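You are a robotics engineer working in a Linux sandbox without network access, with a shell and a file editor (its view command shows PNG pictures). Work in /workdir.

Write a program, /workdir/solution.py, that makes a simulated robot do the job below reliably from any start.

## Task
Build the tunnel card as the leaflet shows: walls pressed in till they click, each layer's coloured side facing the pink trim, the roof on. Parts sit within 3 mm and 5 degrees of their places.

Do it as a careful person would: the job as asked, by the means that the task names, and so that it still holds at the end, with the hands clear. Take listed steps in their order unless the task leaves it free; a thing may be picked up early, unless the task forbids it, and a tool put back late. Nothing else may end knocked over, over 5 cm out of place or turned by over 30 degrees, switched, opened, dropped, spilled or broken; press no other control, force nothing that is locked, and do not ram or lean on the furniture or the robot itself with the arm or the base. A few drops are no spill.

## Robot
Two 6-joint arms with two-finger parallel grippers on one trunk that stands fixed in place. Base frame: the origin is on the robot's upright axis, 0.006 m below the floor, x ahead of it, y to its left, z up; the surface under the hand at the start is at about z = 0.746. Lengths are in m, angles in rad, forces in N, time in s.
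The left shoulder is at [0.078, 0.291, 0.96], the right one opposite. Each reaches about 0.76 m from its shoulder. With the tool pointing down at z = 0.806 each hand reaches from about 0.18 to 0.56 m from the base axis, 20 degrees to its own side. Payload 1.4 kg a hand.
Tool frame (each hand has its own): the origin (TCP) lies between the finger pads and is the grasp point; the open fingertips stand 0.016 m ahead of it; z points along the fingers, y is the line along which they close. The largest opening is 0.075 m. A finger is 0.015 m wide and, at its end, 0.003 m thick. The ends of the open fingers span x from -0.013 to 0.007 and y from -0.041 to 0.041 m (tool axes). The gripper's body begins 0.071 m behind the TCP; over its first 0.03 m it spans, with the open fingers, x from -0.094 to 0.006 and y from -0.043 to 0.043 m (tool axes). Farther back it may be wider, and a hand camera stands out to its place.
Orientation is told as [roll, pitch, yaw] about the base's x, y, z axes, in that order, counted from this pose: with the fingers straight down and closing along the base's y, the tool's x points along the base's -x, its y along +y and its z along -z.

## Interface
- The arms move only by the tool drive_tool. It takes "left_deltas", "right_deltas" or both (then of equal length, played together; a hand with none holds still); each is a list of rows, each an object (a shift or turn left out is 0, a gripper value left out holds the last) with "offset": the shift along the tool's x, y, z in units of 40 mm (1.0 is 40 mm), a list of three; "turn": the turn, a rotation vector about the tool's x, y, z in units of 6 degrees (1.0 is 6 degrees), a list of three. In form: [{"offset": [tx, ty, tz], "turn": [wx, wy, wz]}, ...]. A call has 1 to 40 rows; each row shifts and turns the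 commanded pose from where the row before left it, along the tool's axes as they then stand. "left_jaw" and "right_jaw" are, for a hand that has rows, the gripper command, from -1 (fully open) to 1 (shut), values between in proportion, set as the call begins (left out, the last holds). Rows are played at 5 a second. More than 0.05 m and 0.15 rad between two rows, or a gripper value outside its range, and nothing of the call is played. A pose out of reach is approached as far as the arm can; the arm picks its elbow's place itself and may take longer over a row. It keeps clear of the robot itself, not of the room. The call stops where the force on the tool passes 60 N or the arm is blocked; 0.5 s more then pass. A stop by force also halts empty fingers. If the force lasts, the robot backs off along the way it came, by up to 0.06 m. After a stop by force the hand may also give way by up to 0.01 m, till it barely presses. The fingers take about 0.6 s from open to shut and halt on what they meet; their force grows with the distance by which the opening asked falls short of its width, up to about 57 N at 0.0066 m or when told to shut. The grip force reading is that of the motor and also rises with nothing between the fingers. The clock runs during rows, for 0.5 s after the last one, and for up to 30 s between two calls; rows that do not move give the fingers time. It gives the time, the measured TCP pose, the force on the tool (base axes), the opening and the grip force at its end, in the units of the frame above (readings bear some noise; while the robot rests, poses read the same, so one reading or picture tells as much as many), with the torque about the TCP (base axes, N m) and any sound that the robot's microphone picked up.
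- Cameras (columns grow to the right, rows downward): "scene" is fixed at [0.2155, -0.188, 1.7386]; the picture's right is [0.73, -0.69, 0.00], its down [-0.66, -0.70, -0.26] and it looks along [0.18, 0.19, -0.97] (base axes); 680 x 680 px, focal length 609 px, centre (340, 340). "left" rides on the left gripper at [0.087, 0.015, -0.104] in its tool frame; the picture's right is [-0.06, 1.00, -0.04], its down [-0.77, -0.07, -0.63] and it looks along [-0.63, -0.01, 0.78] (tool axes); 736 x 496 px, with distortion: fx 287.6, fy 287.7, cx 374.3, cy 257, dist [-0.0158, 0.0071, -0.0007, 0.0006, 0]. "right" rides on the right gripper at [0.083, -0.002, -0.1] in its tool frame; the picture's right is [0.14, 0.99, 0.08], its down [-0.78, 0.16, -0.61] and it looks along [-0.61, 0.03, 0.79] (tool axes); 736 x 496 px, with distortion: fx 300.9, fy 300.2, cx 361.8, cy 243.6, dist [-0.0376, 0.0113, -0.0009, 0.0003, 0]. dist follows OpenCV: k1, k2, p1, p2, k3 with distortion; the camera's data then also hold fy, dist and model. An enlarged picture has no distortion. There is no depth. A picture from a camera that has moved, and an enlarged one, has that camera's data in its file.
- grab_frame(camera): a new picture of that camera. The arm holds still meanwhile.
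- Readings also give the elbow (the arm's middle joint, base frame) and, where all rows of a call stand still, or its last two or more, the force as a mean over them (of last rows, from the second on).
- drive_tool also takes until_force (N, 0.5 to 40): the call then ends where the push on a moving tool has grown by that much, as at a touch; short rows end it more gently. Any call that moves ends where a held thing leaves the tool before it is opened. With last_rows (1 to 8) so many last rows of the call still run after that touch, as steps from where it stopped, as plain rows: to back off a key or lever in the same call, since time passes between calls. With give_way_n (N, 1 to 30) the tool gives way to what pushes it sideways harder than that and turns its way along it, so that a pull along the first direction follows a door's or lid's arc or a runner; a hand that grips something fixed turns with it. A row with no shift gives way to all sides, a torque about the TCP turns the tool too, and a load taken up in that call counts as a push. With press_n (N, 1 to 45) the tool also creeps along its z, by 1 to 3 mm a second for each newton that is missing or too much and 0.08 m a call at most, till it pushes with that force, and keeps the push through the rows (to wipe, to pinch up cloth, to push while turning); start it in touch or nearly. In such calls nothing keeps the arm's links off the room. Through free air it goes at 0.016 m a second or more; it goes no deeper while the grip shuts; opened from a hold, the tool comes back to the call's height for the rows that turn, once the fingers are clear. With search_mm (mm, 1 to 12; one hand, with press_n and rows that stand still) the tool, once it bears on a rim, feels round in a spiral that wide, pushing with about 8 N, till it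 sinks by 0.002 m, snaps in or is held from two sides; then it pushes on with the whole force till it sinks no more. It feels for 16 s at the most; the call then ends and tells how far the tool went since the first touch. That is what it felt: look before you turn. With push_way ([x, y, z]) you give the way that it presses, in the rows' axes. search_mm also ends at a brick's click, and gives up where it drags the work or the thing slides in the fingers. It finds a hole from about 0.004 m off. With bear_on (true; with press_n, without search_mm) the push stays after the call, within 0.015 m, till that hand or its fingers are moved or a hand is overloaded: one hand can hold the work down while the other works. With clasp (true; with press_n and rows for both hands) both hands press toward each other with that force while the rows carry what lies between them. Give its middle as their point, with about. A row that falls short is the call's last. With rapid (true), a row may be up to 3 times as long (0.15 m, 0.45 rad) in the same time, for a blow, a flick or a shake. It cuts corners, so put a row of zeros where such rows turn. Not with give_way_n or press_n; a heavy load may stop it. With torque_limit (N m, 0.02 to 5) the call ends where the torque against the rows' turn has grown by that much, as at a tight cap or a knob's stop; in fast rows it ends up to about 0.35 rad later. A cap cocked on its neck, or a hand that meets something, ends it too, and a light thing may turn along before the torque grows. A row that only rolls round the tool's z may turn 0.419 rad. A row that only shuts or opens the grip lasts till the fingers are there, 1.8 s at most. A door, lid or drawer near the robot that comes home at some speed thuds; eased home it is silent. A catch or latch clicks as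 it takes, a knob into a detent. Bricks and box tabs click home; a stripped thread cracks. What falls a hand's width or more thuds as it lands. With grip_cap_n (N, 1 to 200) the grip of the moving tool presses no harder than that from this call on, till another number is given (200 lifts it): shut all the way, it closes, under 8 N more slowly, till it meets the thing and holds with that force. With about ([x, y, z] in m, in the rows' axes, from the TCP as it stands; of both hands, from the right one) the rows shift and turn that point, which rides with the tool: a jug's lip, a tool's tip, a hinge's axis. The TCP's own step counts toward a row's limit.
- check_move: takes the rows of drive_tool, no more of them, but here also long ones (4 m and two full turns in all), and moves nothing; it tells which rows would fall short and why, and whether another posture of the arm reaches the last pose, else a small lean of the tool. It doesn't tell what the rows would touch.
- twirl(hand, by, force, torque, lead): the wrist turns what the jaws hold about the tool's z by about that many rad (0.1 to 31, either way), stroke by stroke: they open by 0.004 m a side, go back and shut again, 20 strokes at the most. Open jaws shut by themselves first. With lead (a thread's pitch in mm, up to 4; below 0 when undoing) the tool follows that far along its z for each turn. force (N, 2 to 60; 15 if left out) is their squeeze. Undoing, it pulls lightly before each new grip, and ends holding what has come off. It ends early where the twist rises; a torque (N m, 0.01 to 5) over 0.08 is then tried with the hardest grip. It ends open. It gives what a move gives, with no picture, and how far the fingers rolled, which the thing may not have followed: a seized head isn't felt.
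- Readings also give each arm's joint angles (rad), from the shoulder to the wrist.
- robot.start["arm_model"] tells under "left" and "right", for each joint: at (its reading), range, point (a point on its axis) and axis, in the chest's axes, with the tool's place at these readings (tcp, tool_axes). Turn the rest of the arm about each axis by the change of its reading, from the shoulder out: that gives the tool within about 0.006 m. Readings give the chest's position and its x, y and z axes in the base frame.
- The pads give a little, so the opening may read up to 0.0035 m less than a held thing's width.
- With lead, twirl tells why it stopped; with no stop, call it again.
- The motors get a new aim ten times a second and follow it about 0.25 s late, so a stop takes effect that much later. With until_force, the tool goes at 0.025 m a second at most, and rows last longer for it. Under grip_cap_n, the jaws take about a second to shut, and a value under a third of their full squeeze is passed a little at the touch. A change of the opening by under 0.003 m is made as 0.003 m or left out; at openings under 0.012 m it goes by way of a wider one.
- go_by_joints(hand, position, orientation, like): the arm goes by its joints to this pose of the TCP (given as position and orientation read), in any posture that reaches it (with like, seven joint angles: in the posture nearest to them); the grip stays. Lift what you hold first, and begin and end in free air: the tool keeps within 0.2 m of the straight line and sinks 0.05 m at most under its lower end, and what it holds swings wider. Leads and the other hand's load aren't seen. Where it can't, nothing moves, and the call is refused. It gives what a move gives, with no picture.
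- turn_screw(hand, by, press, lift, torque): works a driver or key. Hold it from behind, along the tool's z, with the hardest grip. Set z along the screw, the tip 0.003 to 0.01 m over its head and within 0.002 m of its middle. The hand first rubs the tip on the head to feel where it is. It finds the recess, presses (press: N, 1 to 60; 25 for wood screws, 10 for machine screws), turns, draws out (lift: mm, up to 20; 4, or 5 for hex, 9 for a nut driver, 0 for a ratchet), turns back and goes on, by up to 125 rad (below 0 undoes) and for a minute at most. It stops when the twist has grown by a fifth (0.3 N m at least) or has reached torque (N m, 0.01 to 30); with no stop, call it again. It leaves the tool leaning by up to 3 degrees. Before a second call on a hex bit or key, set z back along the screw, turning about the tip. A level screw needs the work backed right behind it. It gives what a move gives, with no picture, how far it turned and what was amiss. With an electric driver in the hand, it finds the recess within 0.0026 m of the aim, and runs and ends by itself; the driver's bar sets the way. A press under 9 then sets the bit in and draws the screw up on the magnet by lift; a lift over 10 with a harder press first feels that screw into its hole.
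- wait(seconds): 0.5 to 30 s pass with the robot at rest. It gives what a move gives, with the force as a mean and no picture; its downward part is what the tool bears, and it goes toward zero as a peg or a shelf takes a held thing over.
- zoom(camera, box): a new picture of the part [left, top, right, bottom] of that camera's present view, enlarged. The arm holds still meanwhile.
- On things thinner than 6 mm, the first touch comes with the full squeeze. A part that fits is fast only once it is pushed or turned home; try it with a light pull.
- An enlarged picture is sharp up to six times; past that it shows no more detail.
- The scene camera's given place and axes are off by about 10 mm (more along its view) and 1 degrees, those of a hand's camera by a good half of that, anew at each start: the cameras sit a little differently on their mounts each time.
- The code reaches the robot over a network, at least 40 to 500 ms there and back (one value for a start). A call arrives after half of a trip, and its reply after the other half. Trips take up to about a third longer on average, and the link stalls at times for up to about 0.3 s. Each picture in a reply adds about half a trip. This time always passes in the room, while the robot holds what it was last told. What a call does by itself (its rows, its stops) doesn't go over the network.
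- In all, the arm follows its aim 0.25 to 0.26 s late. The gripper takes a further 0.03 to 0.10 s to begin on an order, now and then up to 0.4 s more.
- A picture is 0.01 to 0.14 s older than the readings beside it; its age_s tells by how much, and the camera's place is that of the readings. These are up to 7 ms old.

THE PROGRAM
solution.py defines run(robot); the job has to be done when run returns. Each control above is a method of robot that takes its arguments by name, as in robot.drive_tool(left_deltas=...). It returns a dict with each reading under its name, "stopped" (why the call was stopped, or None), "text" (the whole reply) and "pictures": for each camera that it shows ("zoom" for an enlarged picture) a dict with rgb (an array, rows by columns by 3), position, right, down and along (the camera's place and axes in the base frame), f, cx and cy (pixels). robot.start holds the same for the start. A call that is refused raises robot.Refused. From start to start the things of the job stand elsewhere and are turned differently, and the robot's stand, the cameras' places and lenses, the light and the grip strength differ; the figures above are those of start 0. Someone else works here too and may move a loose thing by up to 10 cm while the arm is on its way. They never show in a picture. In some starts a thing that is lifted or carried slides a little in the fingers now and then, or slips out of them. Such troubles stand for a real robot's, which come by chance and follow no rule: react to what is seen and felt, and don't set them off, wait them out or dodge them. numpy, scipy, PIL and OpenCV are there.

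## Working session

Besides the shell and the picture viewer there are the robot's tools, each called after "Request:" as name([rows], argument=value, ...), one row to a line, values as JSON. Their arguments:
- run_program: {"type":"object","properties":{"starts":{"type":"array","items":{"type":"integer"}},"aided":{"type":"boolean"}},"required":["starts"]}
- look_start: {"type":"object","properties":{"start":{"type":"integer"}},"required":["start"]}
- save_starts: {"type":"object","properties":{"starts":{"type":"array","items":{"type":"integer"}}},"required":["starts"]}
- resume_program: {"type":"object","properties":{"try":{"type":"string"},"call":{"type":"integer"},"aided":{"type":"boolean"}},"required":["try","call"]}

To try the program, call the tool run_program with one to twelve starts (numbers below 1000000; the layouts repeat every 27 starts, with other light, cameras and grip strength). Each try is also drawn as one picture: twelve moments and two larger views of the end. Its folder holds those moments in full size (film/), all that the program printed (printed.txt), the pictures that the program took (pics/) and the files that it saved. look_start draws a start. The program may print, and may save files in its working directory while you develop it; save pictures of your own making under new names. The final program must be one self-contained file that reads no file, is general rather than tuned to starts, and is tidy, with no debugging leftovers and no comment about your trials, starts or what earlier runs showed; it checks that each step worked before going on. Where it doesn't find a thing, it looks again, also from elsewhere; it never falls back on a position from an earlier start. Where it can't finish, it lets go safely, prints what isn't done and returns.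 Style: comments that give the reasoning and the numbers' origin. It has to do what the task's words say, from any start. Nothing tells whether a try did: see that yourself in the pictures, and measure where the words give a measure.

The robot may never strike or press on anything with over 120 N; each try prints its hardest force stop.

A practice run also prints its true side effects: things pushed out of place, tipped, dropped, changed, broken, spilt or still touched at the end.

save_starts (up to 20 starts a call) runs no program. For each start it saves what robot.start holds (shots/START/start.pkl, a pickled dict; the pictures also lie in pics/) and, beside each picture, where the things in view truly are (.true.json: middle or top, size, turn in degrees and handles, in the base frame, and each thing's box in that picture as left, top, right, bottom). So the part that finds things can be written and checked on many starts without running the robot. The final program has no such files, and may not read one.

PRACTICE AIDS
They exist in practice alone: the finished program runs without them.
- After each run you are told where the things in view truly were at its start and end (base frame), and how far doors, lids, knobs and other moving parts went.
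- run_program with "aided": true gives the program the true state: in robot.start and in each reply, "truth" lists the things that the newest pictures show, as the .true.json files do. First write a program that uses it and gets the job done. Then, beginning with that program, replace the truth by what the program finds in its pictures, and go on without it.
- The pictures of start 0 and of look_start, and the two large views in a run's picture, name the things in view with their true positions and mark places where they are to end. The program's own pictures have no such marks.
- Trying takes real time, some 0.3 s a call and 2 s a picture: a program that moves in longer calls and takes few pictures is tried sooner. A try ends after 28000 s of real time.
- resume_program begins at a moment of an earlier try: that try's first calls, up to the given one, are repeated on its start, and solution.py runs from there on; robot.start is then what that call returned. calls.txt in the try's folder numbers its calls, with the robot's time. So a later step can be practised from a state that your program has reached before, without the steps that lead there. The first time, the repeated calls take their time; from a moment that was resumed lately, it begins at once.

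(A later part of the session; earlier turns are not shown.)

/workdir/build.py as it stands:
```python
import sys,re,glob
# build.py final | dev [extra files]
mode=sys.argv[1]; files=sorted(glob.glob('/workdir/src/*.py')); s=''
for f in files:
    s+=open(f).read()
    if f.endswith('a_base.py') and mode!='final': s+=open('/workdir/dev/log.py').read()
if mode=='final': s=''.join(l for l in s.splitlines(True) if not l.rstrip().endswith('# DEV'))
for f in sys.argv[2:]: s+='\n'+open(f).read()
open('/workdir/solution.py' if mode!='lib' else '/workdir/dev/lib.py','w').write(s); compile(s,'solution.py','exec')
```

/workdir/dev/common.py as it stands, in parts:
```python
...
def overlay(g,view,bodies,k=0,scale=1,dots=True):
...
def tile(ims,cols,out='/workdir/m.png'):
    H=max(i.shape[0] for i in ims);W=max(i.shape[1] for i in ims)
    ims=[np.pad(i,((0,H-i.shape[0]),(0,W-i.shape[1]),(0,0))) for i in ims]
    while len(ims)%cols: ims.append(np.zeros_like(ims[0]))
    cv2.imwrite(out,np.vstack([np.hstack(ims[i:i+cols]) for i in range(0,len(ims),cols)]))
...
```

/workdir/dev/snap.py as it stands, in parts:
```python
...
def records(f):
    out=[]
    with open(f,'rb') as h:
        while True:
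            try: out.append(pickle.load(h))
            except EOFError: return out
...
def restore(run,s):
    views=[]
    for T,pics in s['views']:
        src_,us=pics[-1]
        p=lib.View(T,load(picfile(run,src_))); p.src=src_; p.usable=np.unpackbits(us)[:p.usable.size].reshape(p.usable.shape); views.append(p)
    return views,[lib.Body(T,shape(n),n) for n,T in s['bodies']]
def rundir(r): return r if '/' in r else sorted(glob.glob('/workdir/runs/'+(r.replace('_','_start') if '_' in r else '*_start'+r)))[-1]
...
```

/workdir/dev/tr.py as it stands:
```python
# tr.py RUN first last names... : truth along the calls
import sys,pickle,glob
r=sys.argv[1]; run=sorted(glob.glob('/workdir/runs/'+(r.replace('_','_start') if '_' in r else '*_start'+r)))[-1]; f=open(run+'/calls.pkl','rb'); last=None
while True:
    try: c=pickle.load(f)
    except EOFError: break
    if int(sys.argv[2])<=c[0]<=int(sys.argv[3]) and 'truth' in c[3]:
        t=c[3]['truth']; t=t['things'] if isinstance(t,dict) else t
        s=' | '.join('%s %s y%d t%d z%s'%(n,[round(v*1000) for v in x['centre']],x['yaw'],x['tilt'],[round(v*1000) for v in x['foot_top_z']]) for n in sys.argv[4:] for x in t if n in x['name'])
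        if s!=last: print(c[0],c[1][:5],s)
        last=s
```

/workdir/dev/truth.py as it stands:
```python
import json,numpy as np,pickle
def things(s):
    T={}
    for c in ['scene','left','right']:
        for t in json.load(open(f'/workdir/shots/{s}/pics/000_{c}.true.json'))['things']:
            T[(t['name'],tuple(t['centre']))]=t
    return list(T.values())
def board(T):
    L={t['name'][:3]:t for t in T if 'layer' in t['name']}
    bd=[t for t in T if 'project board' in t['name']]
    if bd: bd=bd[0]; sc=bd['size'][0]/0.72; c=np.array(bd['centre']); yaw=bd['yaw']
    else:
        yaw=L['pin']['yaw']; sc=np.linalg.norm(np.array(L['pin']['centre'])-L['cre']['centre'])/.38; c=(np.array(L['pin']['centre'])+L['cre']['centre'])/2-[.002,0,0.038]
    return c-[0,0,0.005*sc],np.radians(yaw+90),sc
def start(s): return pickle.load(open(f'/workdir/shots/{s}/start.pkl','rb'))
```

```bash
cd /workdir && for s in 7 5; do echo "== $s"; sed -n '/DROPPED/,$p' runs/100_start$s/log.txt | grep -vE "locate|hunt|by parts|TEXT" | cut -c1-170 | head -42; done
```

```text
== 7
36 78s DROPPED left wall 19 26 [ 12.39  96.27 117.93   0.08   0.2    0.07]
36 78s TROUBLE dropped on purpose
39 83s travel left 24 2 [-202.98  463.03  255.99]
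40 88s travel right 24 0 [-188.33 -167.22  257.14]
41 89s travel left 24 0 [-107.36   80.64  226.86]
43 93s glance left 0.919 [ 0.36 -0.22 -0.14  0.05  0.23  0.5 ] 0.953
43 93s travel left 24 0 [-138.65   82.95  198.16]
45 95s glance left 0.938 [-0.83 -1.99  0.07  0.06 -0.05  0.22] 0.954
45 95s travel left 24 0 [-89.04 165.8  208.11]
47 98s glance left 0.828 [ 0.85  0.88 -0.25 -0.02  0.17 -0.13] 0.953
47 98s travel left 24 0 [-92.6  222.5  171.87]
49 100s glance left 0.846 [-0.15 -0.99  0.1   0.01 -0.04 -0.06] 0.953
49 100s FALLEN left wall 0.801 [ 6.65 96.75 16.86 90.79 -2.79 -2.31]
49 100s plan left wall 43.081 left (0 12 8|t120 to90) HAND (-2 0 86|t5 to-0) [ -24.21 -154.15  143.79   29.21  -31.02   14.27]
49 100s travel right 24 0 [-188.24 -167.53  256.99]
50 131s travel left 24 2 [  6.83 103.21  85.07]
52 134s glance left 0.843 [-0.14  0.51 -1.28  0.   -0.04 -0.1 ] 0.952
55 140s closed 47.1 [ 0.38 -0.22  1.31 -0.08 -0.13  0.18]
56 142s travel left 24 2 [ -31.61 -149.36  154.2 ]
57 149s travel right 24 0 [-129.96 -258.26  314.62]
59 151s glance right 0.891 [-0.1  -0.43 -1.6  -0.14 -0.25  0.27] 0.953
60 151s glance left 0.696 [ 0.14 -0.12 -1.35  0.13 -0.14 -0.02] 0.952
60 151s watch left wall 0.802 [ -38.4  -214.91  133.08   29.08  -32.7    11.87] slid [ 0.25  1.18  4.8  -0.67 -1.43 -0.19] base [-2.34 -1.4   1.64] bend 0.0
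60 151s travel right 24 0 [ -82.12 -215.28  256.3 ]
62 156s glance right 0.902 [-0.41 -0.97 -0.57 -0.23  0.09 -0.13] 0.953
65 162s closed 10.6 [ 0.29 -0.89  0.17  0.04  0.02  0.23]
67 166s travel left 24 2 [-201.64  461.91  255.5 ]
68 169s TROUBLE the left arm was stopped in row 10 (right hand): the arm was blocked; the commanded pose is now the measured one
69 171s   rock 236.363
70 173s   rock 237.9
71 175s   rock 239.64
72 177s   rock 240.587
73 179s   rock 242.367
74 181s   rock 244.236
75 183s   rock 246.469
76 185s   rock 247.986
76 185s travel left 24 0 [-201.64  461.91  255.5 ]
77 187s TROUBLE the left arm was stopped in row 5 (left hand): the force on the tool passed its limit at 71 N (the readings are from after the stop); the commanded pose i
78 189s   rock 303.214
79 191s   rock 304.636
80 192s   rock 306.288
81 194s   rock 307.436
== 5
74 137s DROPPED right wall 25 26 [  8.49 -62.73  55.88  -0.03   0.23   0.45]
74 137s TROUBLE dropped on purpose
77 141s travel left 24 0 [-131.61  392.41  243.12]
78 142s travel right 24 0 [-170.75 -209.35  243.79]
79 145s travel left 24 0 [-73.85  94.27 210.34]
81 148s glance left 0.886 [-0.83 -0.11 -0.59 -0.06 -0.15  0.1 ] 0.991
81 148s travel right 24 0 [-87.87 -89.85 222.67]
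83 150s glance right 0.892 [ 0.25  0.14 -0.69  0.   -0.06 -0.11] 0.991
84 150s glance left 0.908 [-0.21 -0.03  0.05 -0.01  0.02  0.02] 0.991
85 150s glance right 0.885 [ 0.2  -0.08 -0.1  -0.02 -0.03 -0.01] 0.991
87 150s   scan [0.19 0.14]
89 150s   scan [0.19 0.12]
89 150s PLACED right wall 0.152 [-0.56 -0.04 -0.58  0.24  0.77 -0.94] base [-0.42  0.95  0.22] bow 0.043
89 150s travel left 24 0 [-131.69  392.99  243.39]
90 162s travel right 24 0 [-170.53 -209.24  243.68]
91 164s travel right 24 0 [-56.36 -54.73 239.77]
93 167s glance right 0.812 [-0.28 -0.58  0.14 -0.15  0.05  0.12] 0.991
93 167s travel right 24 0 [-89.21  -3.19 220.51]
95 169s glance right 0.882 [ 0.11 -0.14  0.25  0.11 -0.02 -0.09] 0.991
95 169s travel right 24 0 [ -68.4  -140.72  222.84]
97 173s glance right 0.901 [ 0.26  0.39  0.19  0.04  0.05 -0.15] 0.991
97 173s travel right 24 0 [ -67.67 -218.46  177.59]
99 175s glance right 0.925 [-0.43 -0.43 -0.36 -0.05  0.11  0.14] 0.991
99 175s plan right wall 4.274 right (-2 0 86|t10 to-0)
99 175s travel left 24 0 [-131.71  392.92  243.35]
100 189s travel right 24 2 [  3.03  68.16 146.06]
102 193s glance right 0.813 [ 0.53 -0.54  0.04 -0.05  0.06  0.04] 0.991
102 193s TROUBLE the right wall has been moved
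103 193s travel left 24 0 [-131.69  392.92  243.39]
104 195s travel right 24 0 [-170.99 -209.61  243.72]
105 198s travel left 24 0 [-65.11  63.61 219.25]
107 202s glance left 0.836 [ 1.06 -0.22 -0.01 -0.1  -0.06 -0.04] 0.991
107 202s travel left 24 0 [-118.06   70.56  196.91]
109 203s glance left 0.853 [-0.8  -0.58 -0.02  0.08 -0.09  0.14] 0.991
109 203s travel left 24 0 [-91.21  79.46 211.58]
111 205s glance left 0.885 [ 0.69  0.67  0.26 -0.14  0.19 -0.1 ] 0.99
111 205s travel left 24 0 [-51.89 217.98 177.14]
113 208s glance left 0.942 [-0.47 -0.12 -0.15  0.17 -0.19 -0.02] 0.99
113 208s FALLEN right wall 0.944 [ 19.21 -62.86  18.65  73.44 -63.16 -61.71]
113 208s plan right wall 45.999 right (-0 -14 40|t90 to-90 flip) HAND (-2 0 86|t60 to-0) [-29.7   82.29 150.75 -21.83 -13.58  12.79]
113 208s travel left 24 0 [-131.88  392.92  243.24]
114 240s travel right 24 2 [-20.79 -68.88  92.24]
```

View /workdir/runs/100_start7/film.png

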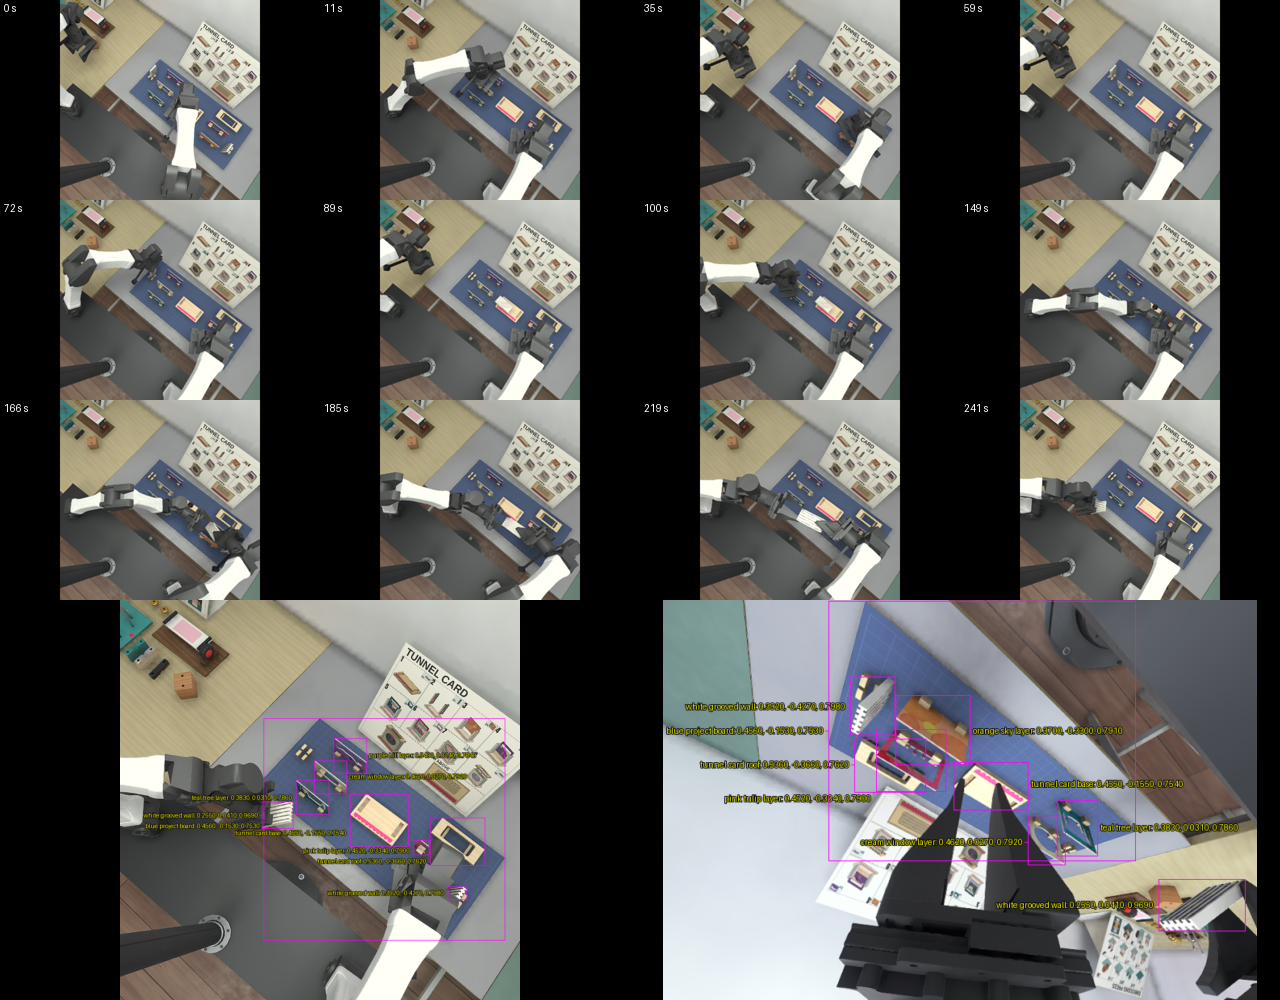

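```bash
cd /workdir && for s in 8 9 10; do echo "== $s"; sed -n '/DROPPED/,$p' runs/100_start$s/log.txt | grep -vE "locate|hunt|by parts|TEXT|glance|travel|rock|peck|scan| press" | cut -c1-190 | head -24; done; for s in 11 12 13; do grep -E "FALLEN|plan|PRESSED" runs/100_start$s/log.txt | cut -c1-150; (cd dev; python3 tr.py 100_$s 30 200 wall | tail -1 | cut -c1-160); done
```

```text
== 8
35 69s DROPPED left wall 19 25 [ 12.13  81.99 120.76  -0.24  -0.1   -0.53]
35 69s TROUBLE dropped on purpose
50 84s PLACED left wall 0.134 [-1.55 -0.23 -1.34 -0.    1.25 -0.5 ] base [-0.13 -0.26 -0.01] bow -0.57
60 108s FALLEN left wall 0.961 [ 30.98 138.09   6.94  79.46  -5.79  -4.16]
60 108s plan left wall 43.149 right (-0 -10 55|t135 to-90) HAND (-2 0 86|t40 to-0) [-29.08  84.12  98.85 -58.4   12.82  14.73]
67 150s closed 49.1 [-0.42 -0.73 -0.52  0.28  0.19 -0.03]
72 159s watch left wall 0.928 [-36.92  20.52  88.   -58.9   12.01  15.05] slid [ 0.19 -2.35 -0.3  -0.09 -0.24  0.25] base [ 0.    0.13 -0.06] bend 0.0
76 168s TROUBLE the left hand does not get to its grasp
79 175s TROUBLE the left wall can't be brought over its place
83 181s TROUBLE the left wall can't be brought over its place
87 187s TROUBLE the left wall can't be brought over its place
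== 9
35 84s DROPPED left wall 8 24 [  3.49 254.95 120.08  -0.08  -0.19  -2.22]
35 84s TROUBLE dropped on purpose
48 105s FALLEN left wall 0.853 [-10.31 275.86  25.28   7.64  89.68  -7.12]
48 105s plan left wall 48.261 left (10 0 25|t45 to-0 flip) HAND (-12 0 86|t65 to-0) [-160.58   12.16  130.86  -16.88   -5.41   35.41]
54 147s closed 10.9 [-1.54  0.29  0.39  0.03 -0.41  0.23]
59 159s watch left wall 0.909 [-168.31  -51.35  117.8   -17.01   -5.7    35.13] slid [ 0.55 -0.02  0.32 -0.17  0.13 -0.05] base [ 0.08  0.14 -0.  ] bend 0.0
63 168s closed 10.9 [-0.95 -0.42 -0.04  0.47 -0.22 -0.05]
65 173s TROUBLE no free way for the left arm
74 193s watch left wall 0.834 [-1.92  2.37 27.45 -0.12 -0.23  0.79] slid [ 2.37  0.22 -0.4   0.1  -0.06 -0.  ] base [-0.02 -0.04 -0.06] bend 0.0
78 198s watch left wall 0.882 [-0.65 -1.43  5.98 -0.67  0.4  -0.1 ] slid [ 0.48 -0.04 -0.02 -0.04 -0.09 -0.11] base [ 0.25 -0.16 -0.02] bend 0.0
87 208s watch left wall 0.933 [-0.12 -0.44 -5.11  0.07  0.13 -0.03] slid [-0.36 -0.03 -0.04  0.02 -0.08  0.03] base [ 0.22 -0.18 -0.04] bend 0.0
87 208s IN left wall 0
99 228s TROUBLE the right arm was stopped in row 3 (right hand): the arm was blocked; the commanded pose is now the measured one
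115 258s watch left wall 0.868 [-3.89  0.05  3.3  -2.64  4.13  0.51] slid [ 0.36 -0.17  0.53 -0.11 -0.58  0.12] base [-12.03  -6.53   0.99] bend 0.0
119 262s watch left wall 0.922 [ 1.19 -2.18  6.44 -0.41  0.37 -0.08] slid [ 0.04  0.01 -0.03 -0.02  0.09  0.  ] base [-12.22  -6.53   1.04] bend 0.0
132 279s watch left wall 0.891 [ 0.5   0.5  -2.37  0.39 -0.71  0.32] slid [ 0.45  0.09 -0.24  0.14  0.16 -0.08] base [-10.76  -5.73   0.56] bend 0.0
132 279s IN left wall 0
144 305s TROUBLE the right arm was stopped in row 3 (right hand): the arm was blocked; the commanded pose is now the measured one
160 336s watch left wall 0.822 [-1.69 -0.94  6.63 -2.31  3.98  0.31] slid [ 1.77  0.02  0.57  0.04 -1.12 -0.  ] base [-21.96 -13.21   1.52] bend 0.0
164 340s watch left wall 0.883 [-1.48 -2.48  4.35 -0.31  0.35  0.38] slid [ 0.43 -0.03 -0.03 -0.07  0.07 -0.06] base [-21.9  -13.11   1.37] bend 0.0
178 358s watch left wall 0.889 [ 0.13  0.49 -5.07 -0.06 -0.05  0.04] slid [-0.63  0.01 -0.1   0.09 -0.08 -0.01] base [-21.92 -13.07   1.44] bend 0.0
178 358s IN left wall 0
189 376s TROUBLE the right arm was stopped in row 3 (right hand): the arm was blocked; the commanded pose is now the measured one
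191 381s TROUBLE the right hand has run into something
== 10
34 82s DROPPED left wall 24 24 [ 9.66 62.88 41.05 -0.14  0.22  0.02]
34 82s TROUBLE dropped on purpose
49 99s PLACED left wall 0.138 [ 0.16  0.58 -3.26  0.39 -0.22  0.2 ] base [-0.2  -0.25  0.02] bow -0.009
59 129s FALLEN left wall 0.951 [ 9.17 76.01 17.71 89.16 12.07 14.46]
59 129s plan left wall 46.825 right (-0 -14 15|t90 to-90 flip) HAND (-2 0 86|t35 to-0) [-63.04 -11.83 163.38 -27.81  -4.3    5.18]
65 173s closed 45.6 [ 0.97  0.62 -0.57 -0.24  0.34  0.05]
70 184s watch left wall 0.878 [-71.77 -74.09 150.33 -28.41  -4.42   5.97] slid [ 0.19  0.02  1.24 -0.04 -0.31  0.52] base [-0.39 -0.21  0.05] bend 0.0
75 195s closed 10.5 [ 0.08  0.47  1.31  0.19 -0.18 -0.09]
78 202s TROUBLE the right arm was stopped in row 11 (right hand): the held thing left the tool; the commanded pose is now the measured one
87 219s watch left wall 0.747 [ 41.19 -11.54  39.73  -1.78 -30.44   0.15] slid [ 41.52   0.37   7.28   0.18 -30.57  -0.16] base [-0.21 -0.04  0.01] bend 0.0
88 226s TROUBLE the left wall can't be brought over its place
94 237s TROUBLE the left wall can't be brought over its place
98 244s TROUBLE the left wall can't be brought over its place
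26 41s plan left wall 3.146 left (-2 0 86|t5 to-0)
60 107s FALLEN left wall 0.887 [14.58 63.04  8.19 -0.12 -9.97  0.07]
60 107s plan left wall 4.673 left (-12 0 86|t15 to-0)
99 187s PRESSED left wall 39 4.002 1
105 191s plan right wall 4.238 right (-2 0 86|t15 to-0)
141 248s PRESSED right wall 36 4.676 1
141 drive wall [479, 119, 802] y91 t0 z[751, 854] | wall [482, -5, 802] y91 t0 z[751, 854]
26 47s plan left wall 4.271 left (-2 0 86|t15 to-0)
53 102s PRESSED left wall 9 0.588 1
59 106s plan right wall 3.048 right (-2 0 86|t5 to-0)
81 147s plan right wall 4.521 right (-2 0 86|t10 to-0)
108 199s PRESSED right wall 6 0.285 1
109 drive wall [474, 33, 802] y85 t0 z[752, 853] | wall [462, -88, 802] y85 t0 z[752, 853]
26 43s plan left wall 4.847 left (-2 0 86|t20 to-0)
59 104s PRESSED left wall 6 2.434 1
64 106s plan right wall 2.223 right (-2 0 86|t0 to-0)
91 154s PRESSED right wall 9 1.603 1
90 drive wall [413, -74, 811] y85 t0 z[760, 863] | wall [404, -197, 811] y86 t0 z[760, 863]
```

```bash
cd /workdir && grep -hE "plan (left|right) wall" runs/0[5-9]*/log.txt | grep -oE "\|t[0-9]+" | sort | uniq -c | tr '\n' ' '; cd dev; cat > fr.py <<'E'
from snap import *
run=rundir(sys.argv[1]); h=sys.argv[4]
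for c in records(run+'/calls.pkl'):
    if int(sys.argv[2])<=c[0]<=int(sys.argv[3]) and c[1]=='drive_tool':
        o=c[3]; print(c[0],[k[0]+str(len(v)) for k,v in c[2].items() if 'deltas' in k],o[h+'_position'],o[h+'_force'],o[h+'_wrist_torque'],o[h+'_joint angles'],o[h+'_opening'],(o['stopped'] or '')[:20])
E
echo; python3 fr.py 100_8 73 78 left; python3 fr.py 100_9 94 100 right;  python3 fr.py 100_9 188 198 right; python3 -c "
import truth; print(truth.start(0)['arm_model']['right']['range'])"
```

```text
     49 |t0      18 |t10      65 |t15       8 |t20      16 |t25      16 |t30      11 |t35       9 |t40      15 |t45      32 |t5 
73 ['l15'] [0.4633, 0.0523, 0.9405] [3.4, -0.6, 1.8] [-0.03, -0.04, -0.07] [0.321, 0.29, 0.0, 2.044, -0.07, 1.124, 1.115] 0.0319 
75 ['l8'] [0.4849, 0.0349, 0.9031] [-7.1, 10.0, 9.0] [0.16, 0.03, -0.06] [0.346, 0.45, 0.0, 2.023, -0.258, 1.141, 1.141] 0.0317 
76 ['l7'] [0.4631, 0.0519, 0.9379] [-1.1, -0.7, -2.8] [-0.02, -0.08, 0.09] [0.325, 0.291, 0.0, 2.051, -0.079, 1.134, 1.124] 0.0319 
77 ['r6'] [0.4631, 0.0519, 0.938] [-0.2, -0.3, -2.8] [0.0, -0.04, 0.06] [0.326, 0.291, 0.0, 2.051, -0.079, 1.134, 1.124] 0.0319 
78 ['r6'] [0.4633, 0.0518, 0.9386] [1.0, -0.2, -2.4] [-0.04, -0.03, 0.05] [0.325, 0.291, 0.0, 2.051, -0.079, 1.133, 1.124] 0.0319 
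94 ['r3'] [0.4968, 0.0692, 0.828] [1.3, 0.9, 21.2] [0.1, -0.46, -0.1] [0.864, 0.833, 0.0, 1.602, -0.209, 2.257, 0.387] 0.0109 
95 ['r3'] [0.4952, 0.0691, 0.8252] [2.9, 2.0, 22.2] [0.11, -0.46, 0.01] [0.866, 0.836, 0.0, 1.606, -0.209, 2.255, 0.391] 0.0109 
96 ['r3'] [0.4936, 0.0685, 0.8216] [3.7, 2.1, 22.6] [0.09, -0.49, 0.01] [0.866, 0.84, 0.0, 1.602, -0.195, 2.25, 0.398] 0.0109 
97 ['r3'] [0.4929, 0.0679, 0.8202] [4.5, 4.9, 28.1] [0.03, -0.08, -0.04] [0.864, 0.838, 0.0, 1.613, -0.206, 2.246, 0.398] 0.0109 
98 ['r3'] [0.4923, 0.0683, 0.8193] [2.9, 0.2, 32.3] [0.18, -0.51, 0.11] [0.866, 0.841, 0.0, 1.609, -0.201, 2.246, 0.396] 0.0109 
99 ['r3'] [0.5034, 0.0737, 0.8363] [-2.3, -3.4, 6.2] [0.1, -0.05, -0.02] [0.866, 0.836, 0.0, 1.606, -0.279, 2.281, 0.394] 0.0111 stopped in row 3 (ri
100 ['r6'] [0.502, 0.0745, 0.8366] [-3.8, -4.4, 5.1] [0.09, -0.08, -0.01] [0.864, 0.831, 0.0, 1.597, -0.243, 2.26, 0.403] 0.0109 
188 ['r3'] [0.4711, 0.0515, 0.8207] [4.0, 5.0, 26.0] [0.09, -0.42, -0.05] [0.866, 0.749, 0.0, 1.765, -0.251, 2.208, 0.393] 0.0109 
189 ['r3'] [0.4808, 0.0591, 0.8357] [-1.0, -0.9, 4.3] [0.08, -0.14, -0.04] [0.869, 0.745, 0.0, 1.759, -0.321, 2.234, 0.396] 0.0111 stopped in row 3 (ri
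190 ['l9'] [0.4807, 0.0594, 0.8358] [-0.7, -1.4, 4.6] [0.09, -0.01, 0.0] [0.869, 0.745, 0.0, 1.759, -0.318, 2.232, 0.396] 0.0109 
191 ['r7'] [0.4875, 0.0846, 0.8358] [-2.3, -2.0, 9.1] [-0.1, 0.02, 0.05] [0.892, 0.827, 0.0, 1.559, -0.138, 2.251, 0.408] 0.0109 
192 ['r2'] [0.4876, 0.0847, 0.8358] [-1.1, -2.5, 8.5] [-0.06, -0.03, 0.05] [0.892, 0.827, 0.0, 1.559, -0.14, 2.251, 0.408] 0.0109 
193 ['r2'] [0.4877, 0.0848, 0.8358] [-1.4, -1.6, 8.5] [-0.04, -0.06, 0.01] [0.892, 0.827, 0.0, 1.559, -0.141, 2.251, 0.408] 0.0109 
194 ['r2'] [0.4875, 0.0851, 0.8359] [-0.5, -0.7, 8.5] [-0.1, -0.11, 0.0] [0.892, 0.827, 0.0, 1.559, -0.141, 2.251, 0.408] 0.0109 
195 ['r2'] [0.4874, 0.0851, 0.836] [-1.7, -0.9, 6.9] [-0.06, -0.09, -0.03] [0.892, 0.827, 0.0, 1.559, -0.141, 2.251, 0.408] 0.0109 
196 ['r4'] [0.4794, 0.0817, 0.822] [0.5, -0.5, 1.3] [0.01, -0.08, -0.02] [0.895, 0.838, 0.0, 1.569, -0.11, 2.232, 0.412] 0.0199 
197 ['r9'] [0.4536, 0.0798, 0.8626] [4.4, 4.4, -2.1] [0.03, -0.06, 0.05] [0.93, 0.695, 0.0, 1.632, -0.007, 2.244, 0.445] 0.0199 
198 ['r18'] [0.2689, -0.3079, 1.0061] [-2.4, 0.3, -2.5] [-0.05, -0.02, -0.04] [0.04, -0.131, 0.0, 1.836, 1.389, 1.546, -0.48] 0.0199 
[[-2.58309, 3.01942], [-1.53589, 2.05949], [0.0, 0.0], [0.03491, 3.05433], [-1.53589, 1.53589], [0.03491, 3.10669], [-2.05949, 2.05949]]
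```

View /workdir/runs/100_start9/film.png

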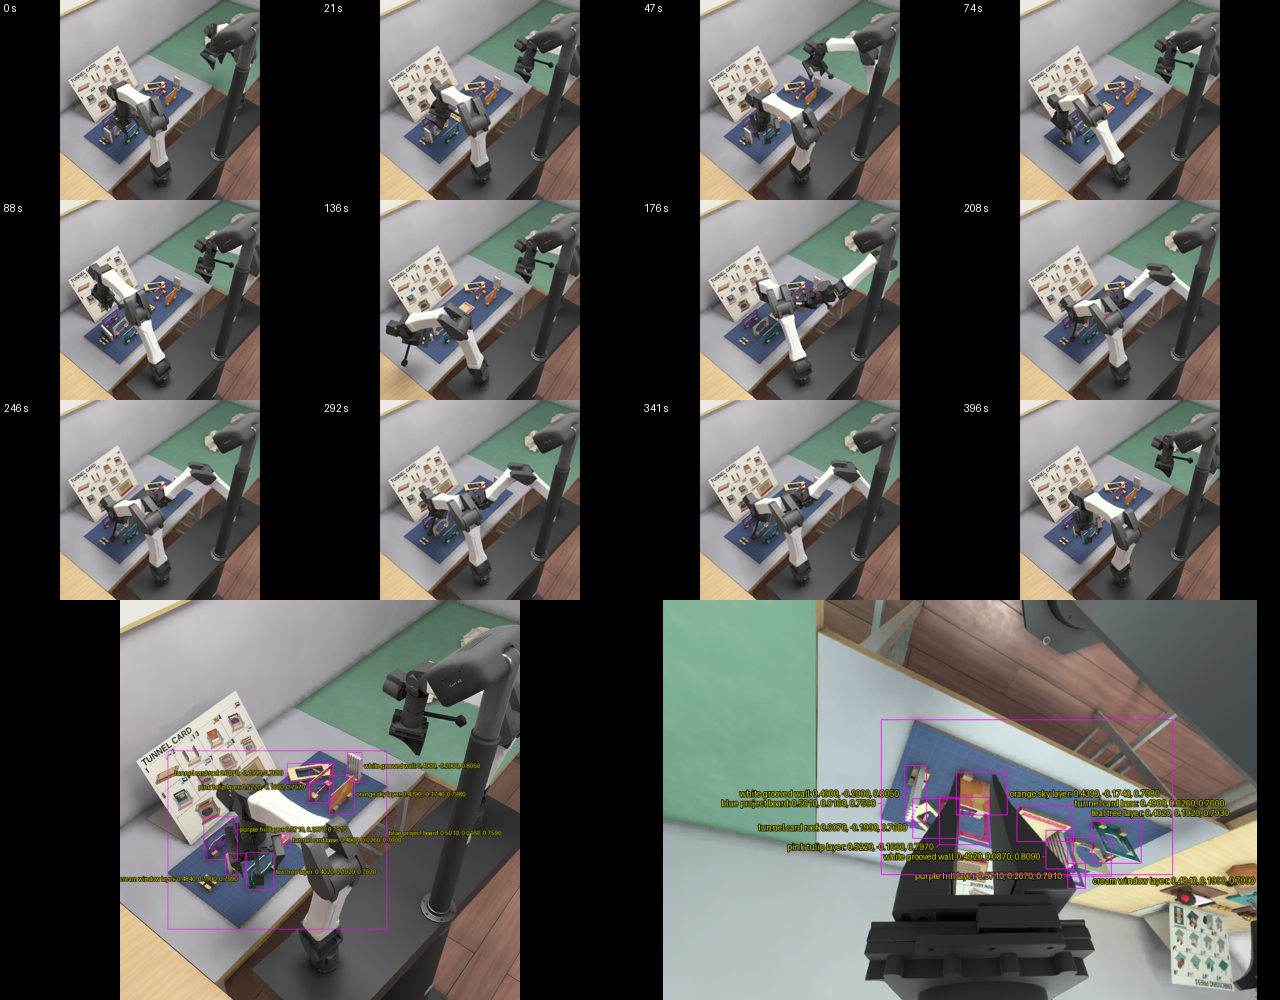

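```bash
cd /workdir/dev; python3 tr.py 100_9 85 100 wall base | cut -c1-200; grep -E " press" ../runs/100_start9/log.txt | sed -n 8,13p; python3 tr.py 100_10 60 88 wall | tail -2| cut -c1-200;  python3 tr.py 100_7 55 66 wall | tail -1 | cut -c1-200; python3 tr.py 100_8 70 76 wall | cut -c1-200; grep -hE "PRESSED (left|right)" ../runs/0[7-9]*/log.txt | awk '{print $6}' | sort -n | uniq -c | tr '\n' ' '; grep -hE "PRESSED (left|right)" ../runs/*_start9/log.txt
```

```text
85 drive wall [505, 77, 812] y95 t180 z[761, 863] | wall [490, -290, 805] y95 t0 z[755, 856] | base [503, 16, 760] y-85 t0 z[755, 766]
88 drive wall [504, 77, 809] y95 t180 z[758, 860] | wall [490, -290, 805] y95 t0 z[755, 856] | base [502, 16, 760] y-85 t0 z[754, 766]
94 drive wall [504, 78, 809] y95 t180 z[758, 860] | wall [490, -290, 805] y95 t0 z[755, 856] | base [503, 16, 760] y-85 t0 z[754, 766]
95 drive wall [504, 77, 809] y95 t180 z[758, 860] | wall [490, -290, 805] y95 t0 z[755, 856] | base [502, 16, 760] y-85 t0 z[754, 766]
99 drive wall [508, 79, 810] y94 t178 z[758, 861] | wall [490, -290, 805] y95 t0 z[755, 856] | base [506, 19, 760] y-86 t0 z[754, 766]
100 drive wall [508, 79, 809] y95 t179 z[758, 860] | wall [490, -290, 805] y95 t0 z[755, 856] | base [505, 18, 760] y-86 t0 z[754, 766]
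95 222s   press 24 1.065 [2.9, 2.0, 22.2]
96 223s   press 27 1.088 [3.7, 2.1, 22.6]
97 225s   press 30 0.897 [4.5, 4.9, 28.1]
98 226s   press 33 0.556 [2.9, 0.2, 32.3]
133 289s   press 3 1.819 [2.7, 2.5, 3.9]
134 290s   press 6 2.358 [-3.3, -3.8, 7.4]
84 drive wall [500, -51, 840] y-90 t149 z[786, 893] | wall [441, -390, 799] y90 t0 z[751, 848]
85 drive wall [500, -51, 840] y-90 t149 z[787, 894] | wall [441, -390, 799] y90 t0 z[751, 848]
61 drive wall [400, -324, 922] y109 t44 z[870, 974] | wall [392, -427, 798] y88 t0 z[748, 848]
70 drive wall [475, 5, 878] y-60 t120 z[840, 917] | wall [440, -437, 805] y88 t0 z[752, 857]
75 drive wall [492, -14, 855] y-61 t113 z[821, 888] | wall [440, -437, 805] y88 t0 z[752, 857]
76 drive wall [475, 2, 871] y-59 t119 z[833, 910] | wall [440, -437, 805] y88 t0 z[752, 857]
     11 3      17 6      19 9      23 12      20 15      14 18      13 21       8 24       8 27       3 30       7 33      10 36       2 39 
```

```bash
cd /workdir/dev; python3 snap.py 100_9; python3 snap.py 100_12 | cut -c1-200; python3 - <<'E'
from snap import *
ims=[]
for r,i in (('100_9',6),('100_12',3)):
    run=rundir(r); S=records(run+'/snaps.pkl')[i]
    views,b=restore(run,S)
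    for v in views: ims.append(overlay(g,v,[],-1,620/v.size[0]))
tile(ims,2)
E
cd ..; (cat dev/xdrop.py; echo "VICTIMS = ['none']") > /tmp/x.py; python3 build.py dev /tmp/x.py
```

```text
[(0, 'there layer', 26), (1, 'there layer', 26), (2, 'there layer', 26), (3, 'there layer', 26), (4, 'there layer', 26), (5, 'survey', 26), (6, 'there left wall', 29), (7, 'there purple layer', 48), (8, 'there teal layer', 48), (9, 'there cream layer', 48), (10, 'hunted left wall', 48), (11, 'there left wall', 51), (12, 'watch left wall', 59), (13, 'watch left wall', 74), (14, 'watch left wall', 78), (15, 'watch left wall', 87), (16, 'watch left wall', 115), (17, 'watch left wall', 119), (18, 'watch left wall', 132), (19, 'watch left wall', 160), (20, 'watch left wall', 164), (21, 'watch left wall', 178)]
[(0, 'there layer', 26), (1, 'there layer', 26), (2, 'there layer', 26), (3, 'there layer', 26), (4, 'there layer', 26), (5, 'survey', 26), (6, 'there left wall', 29), (7, 'watch left wall', 37), (8, 
```

View /workdir/m.png

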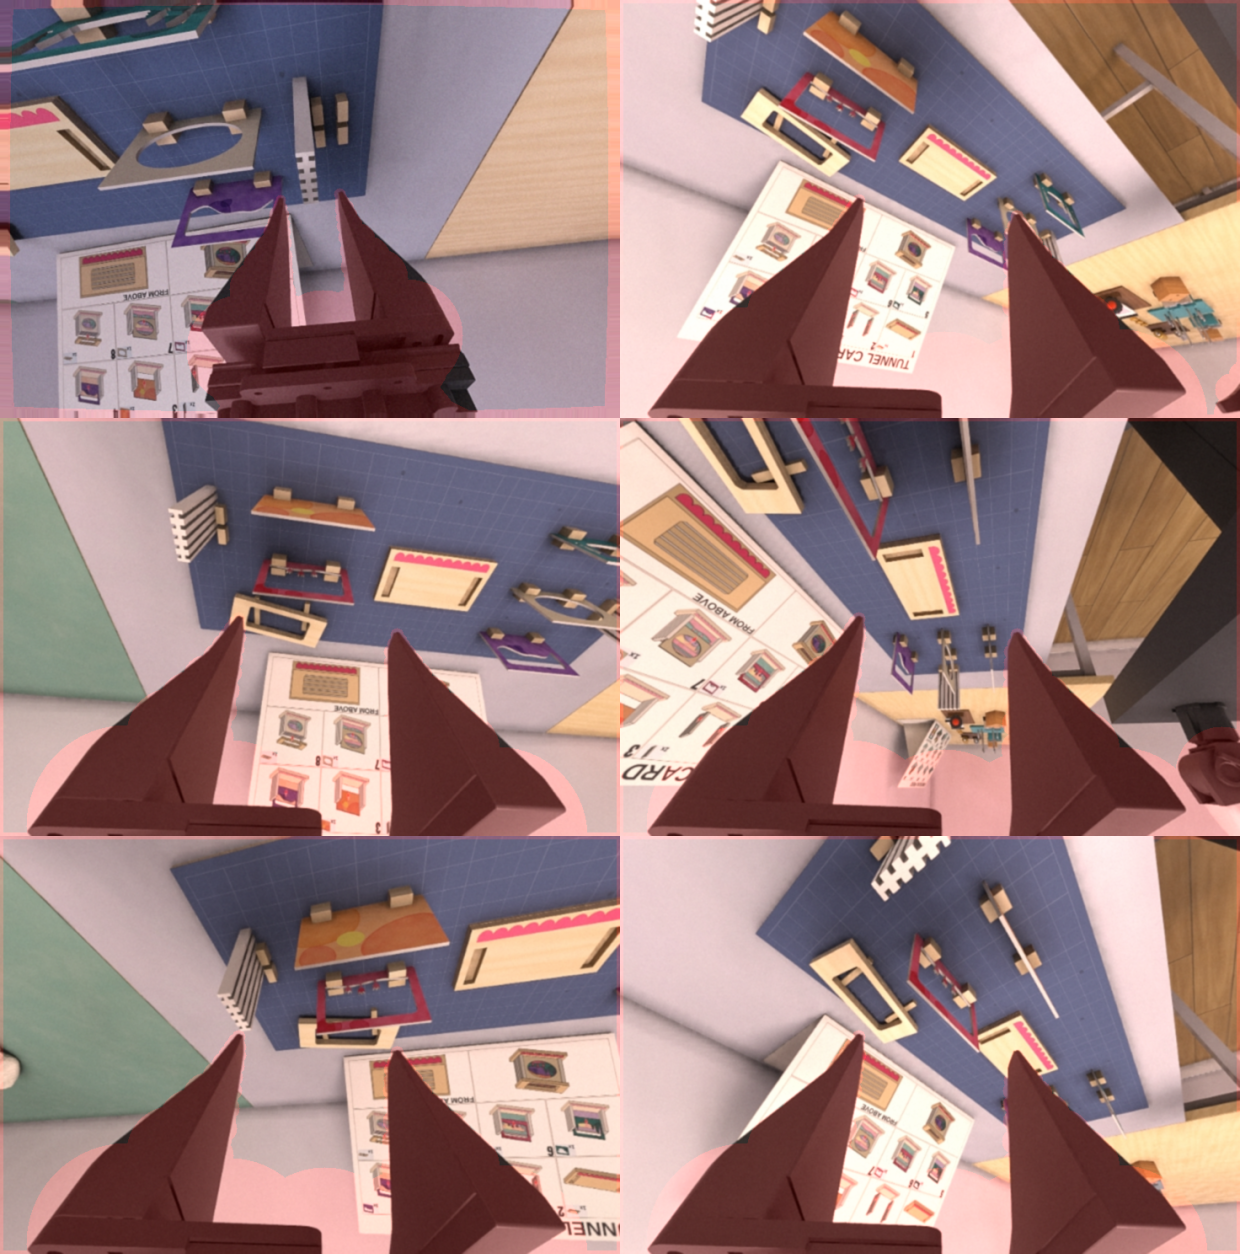

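Request:
run_program(starts=[9], aided=true)

```text
start 9: the program ran to its end; ended at 182 s after 96 calls; force stops 0; side effects: the hand isn't clear of tunnel wall1; picture: runs/101_start9/film.png
truly, at the start (base frame, m): orange sky layer middle [0.439, -0.174, 0.798], turned -85.0 degrees; purple hill layer middle [0.571, 0.207, 0.791], turned -85.0 degrees; teal tree layer middle [0.402, 0.192, 0.793], turned -85.0 degrees; pink tulip layer middle [0.522, -0.166, 0.797], turned -85.0 degrees; cream window layer middle [0.482, 0.199, 0.799], turned -85.0 degrees; tunnel card roof middle [0.607, -0.199, 0.768], turned -119.0 degrees; white grooved wall middle [0.477, 0.295, 0.805], turned 93.0 degrees; white grooved wall middle [0.49, -0.29, 0.805], turned 95.0 degrees; tunnel card base middle [0.503, 0.017, 0.76], turned -85.0 degrees; blue project board middle [0.501, 0.016, 0.759], turned -85.0 degrees
truly, at the end (base frame, m): orange sky layer middle [0.439, -0.174, 0.798], turned -85.0 degrees; purple hill layer middle [0.571, 0.207, 0.791], turned -85.0 degrees; teal tree layer middle [0.402, 0.192, 0.793], turned -85.0 degrees; pink tulip layer middle [0.522, -0.166, 0.797], turned -85.0 degrees; cream window layer middle [0.482, 0.199, 0.799], turned -85.0 degrees; tunnel card roof middle [0.607, -0.199, 0.768], turned -119.0 degrees; white grooved wall middle [0.504, 0.078, 0.809], turned 95.0 degrees; white grooved wall middle [0.516, -0.043, 0.809], turned 95.0 degrees; tunnel card base middle [0.502, 0.017, 0.76], turned -85.0 degrees; blue project board middle [0.501, 0.016, 0.759], turned -85.0 degrees; tunnel card leaflet middle [0.777, 0.076, 0.879], turned -81.0 degrees
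ValueError('walls done')
```

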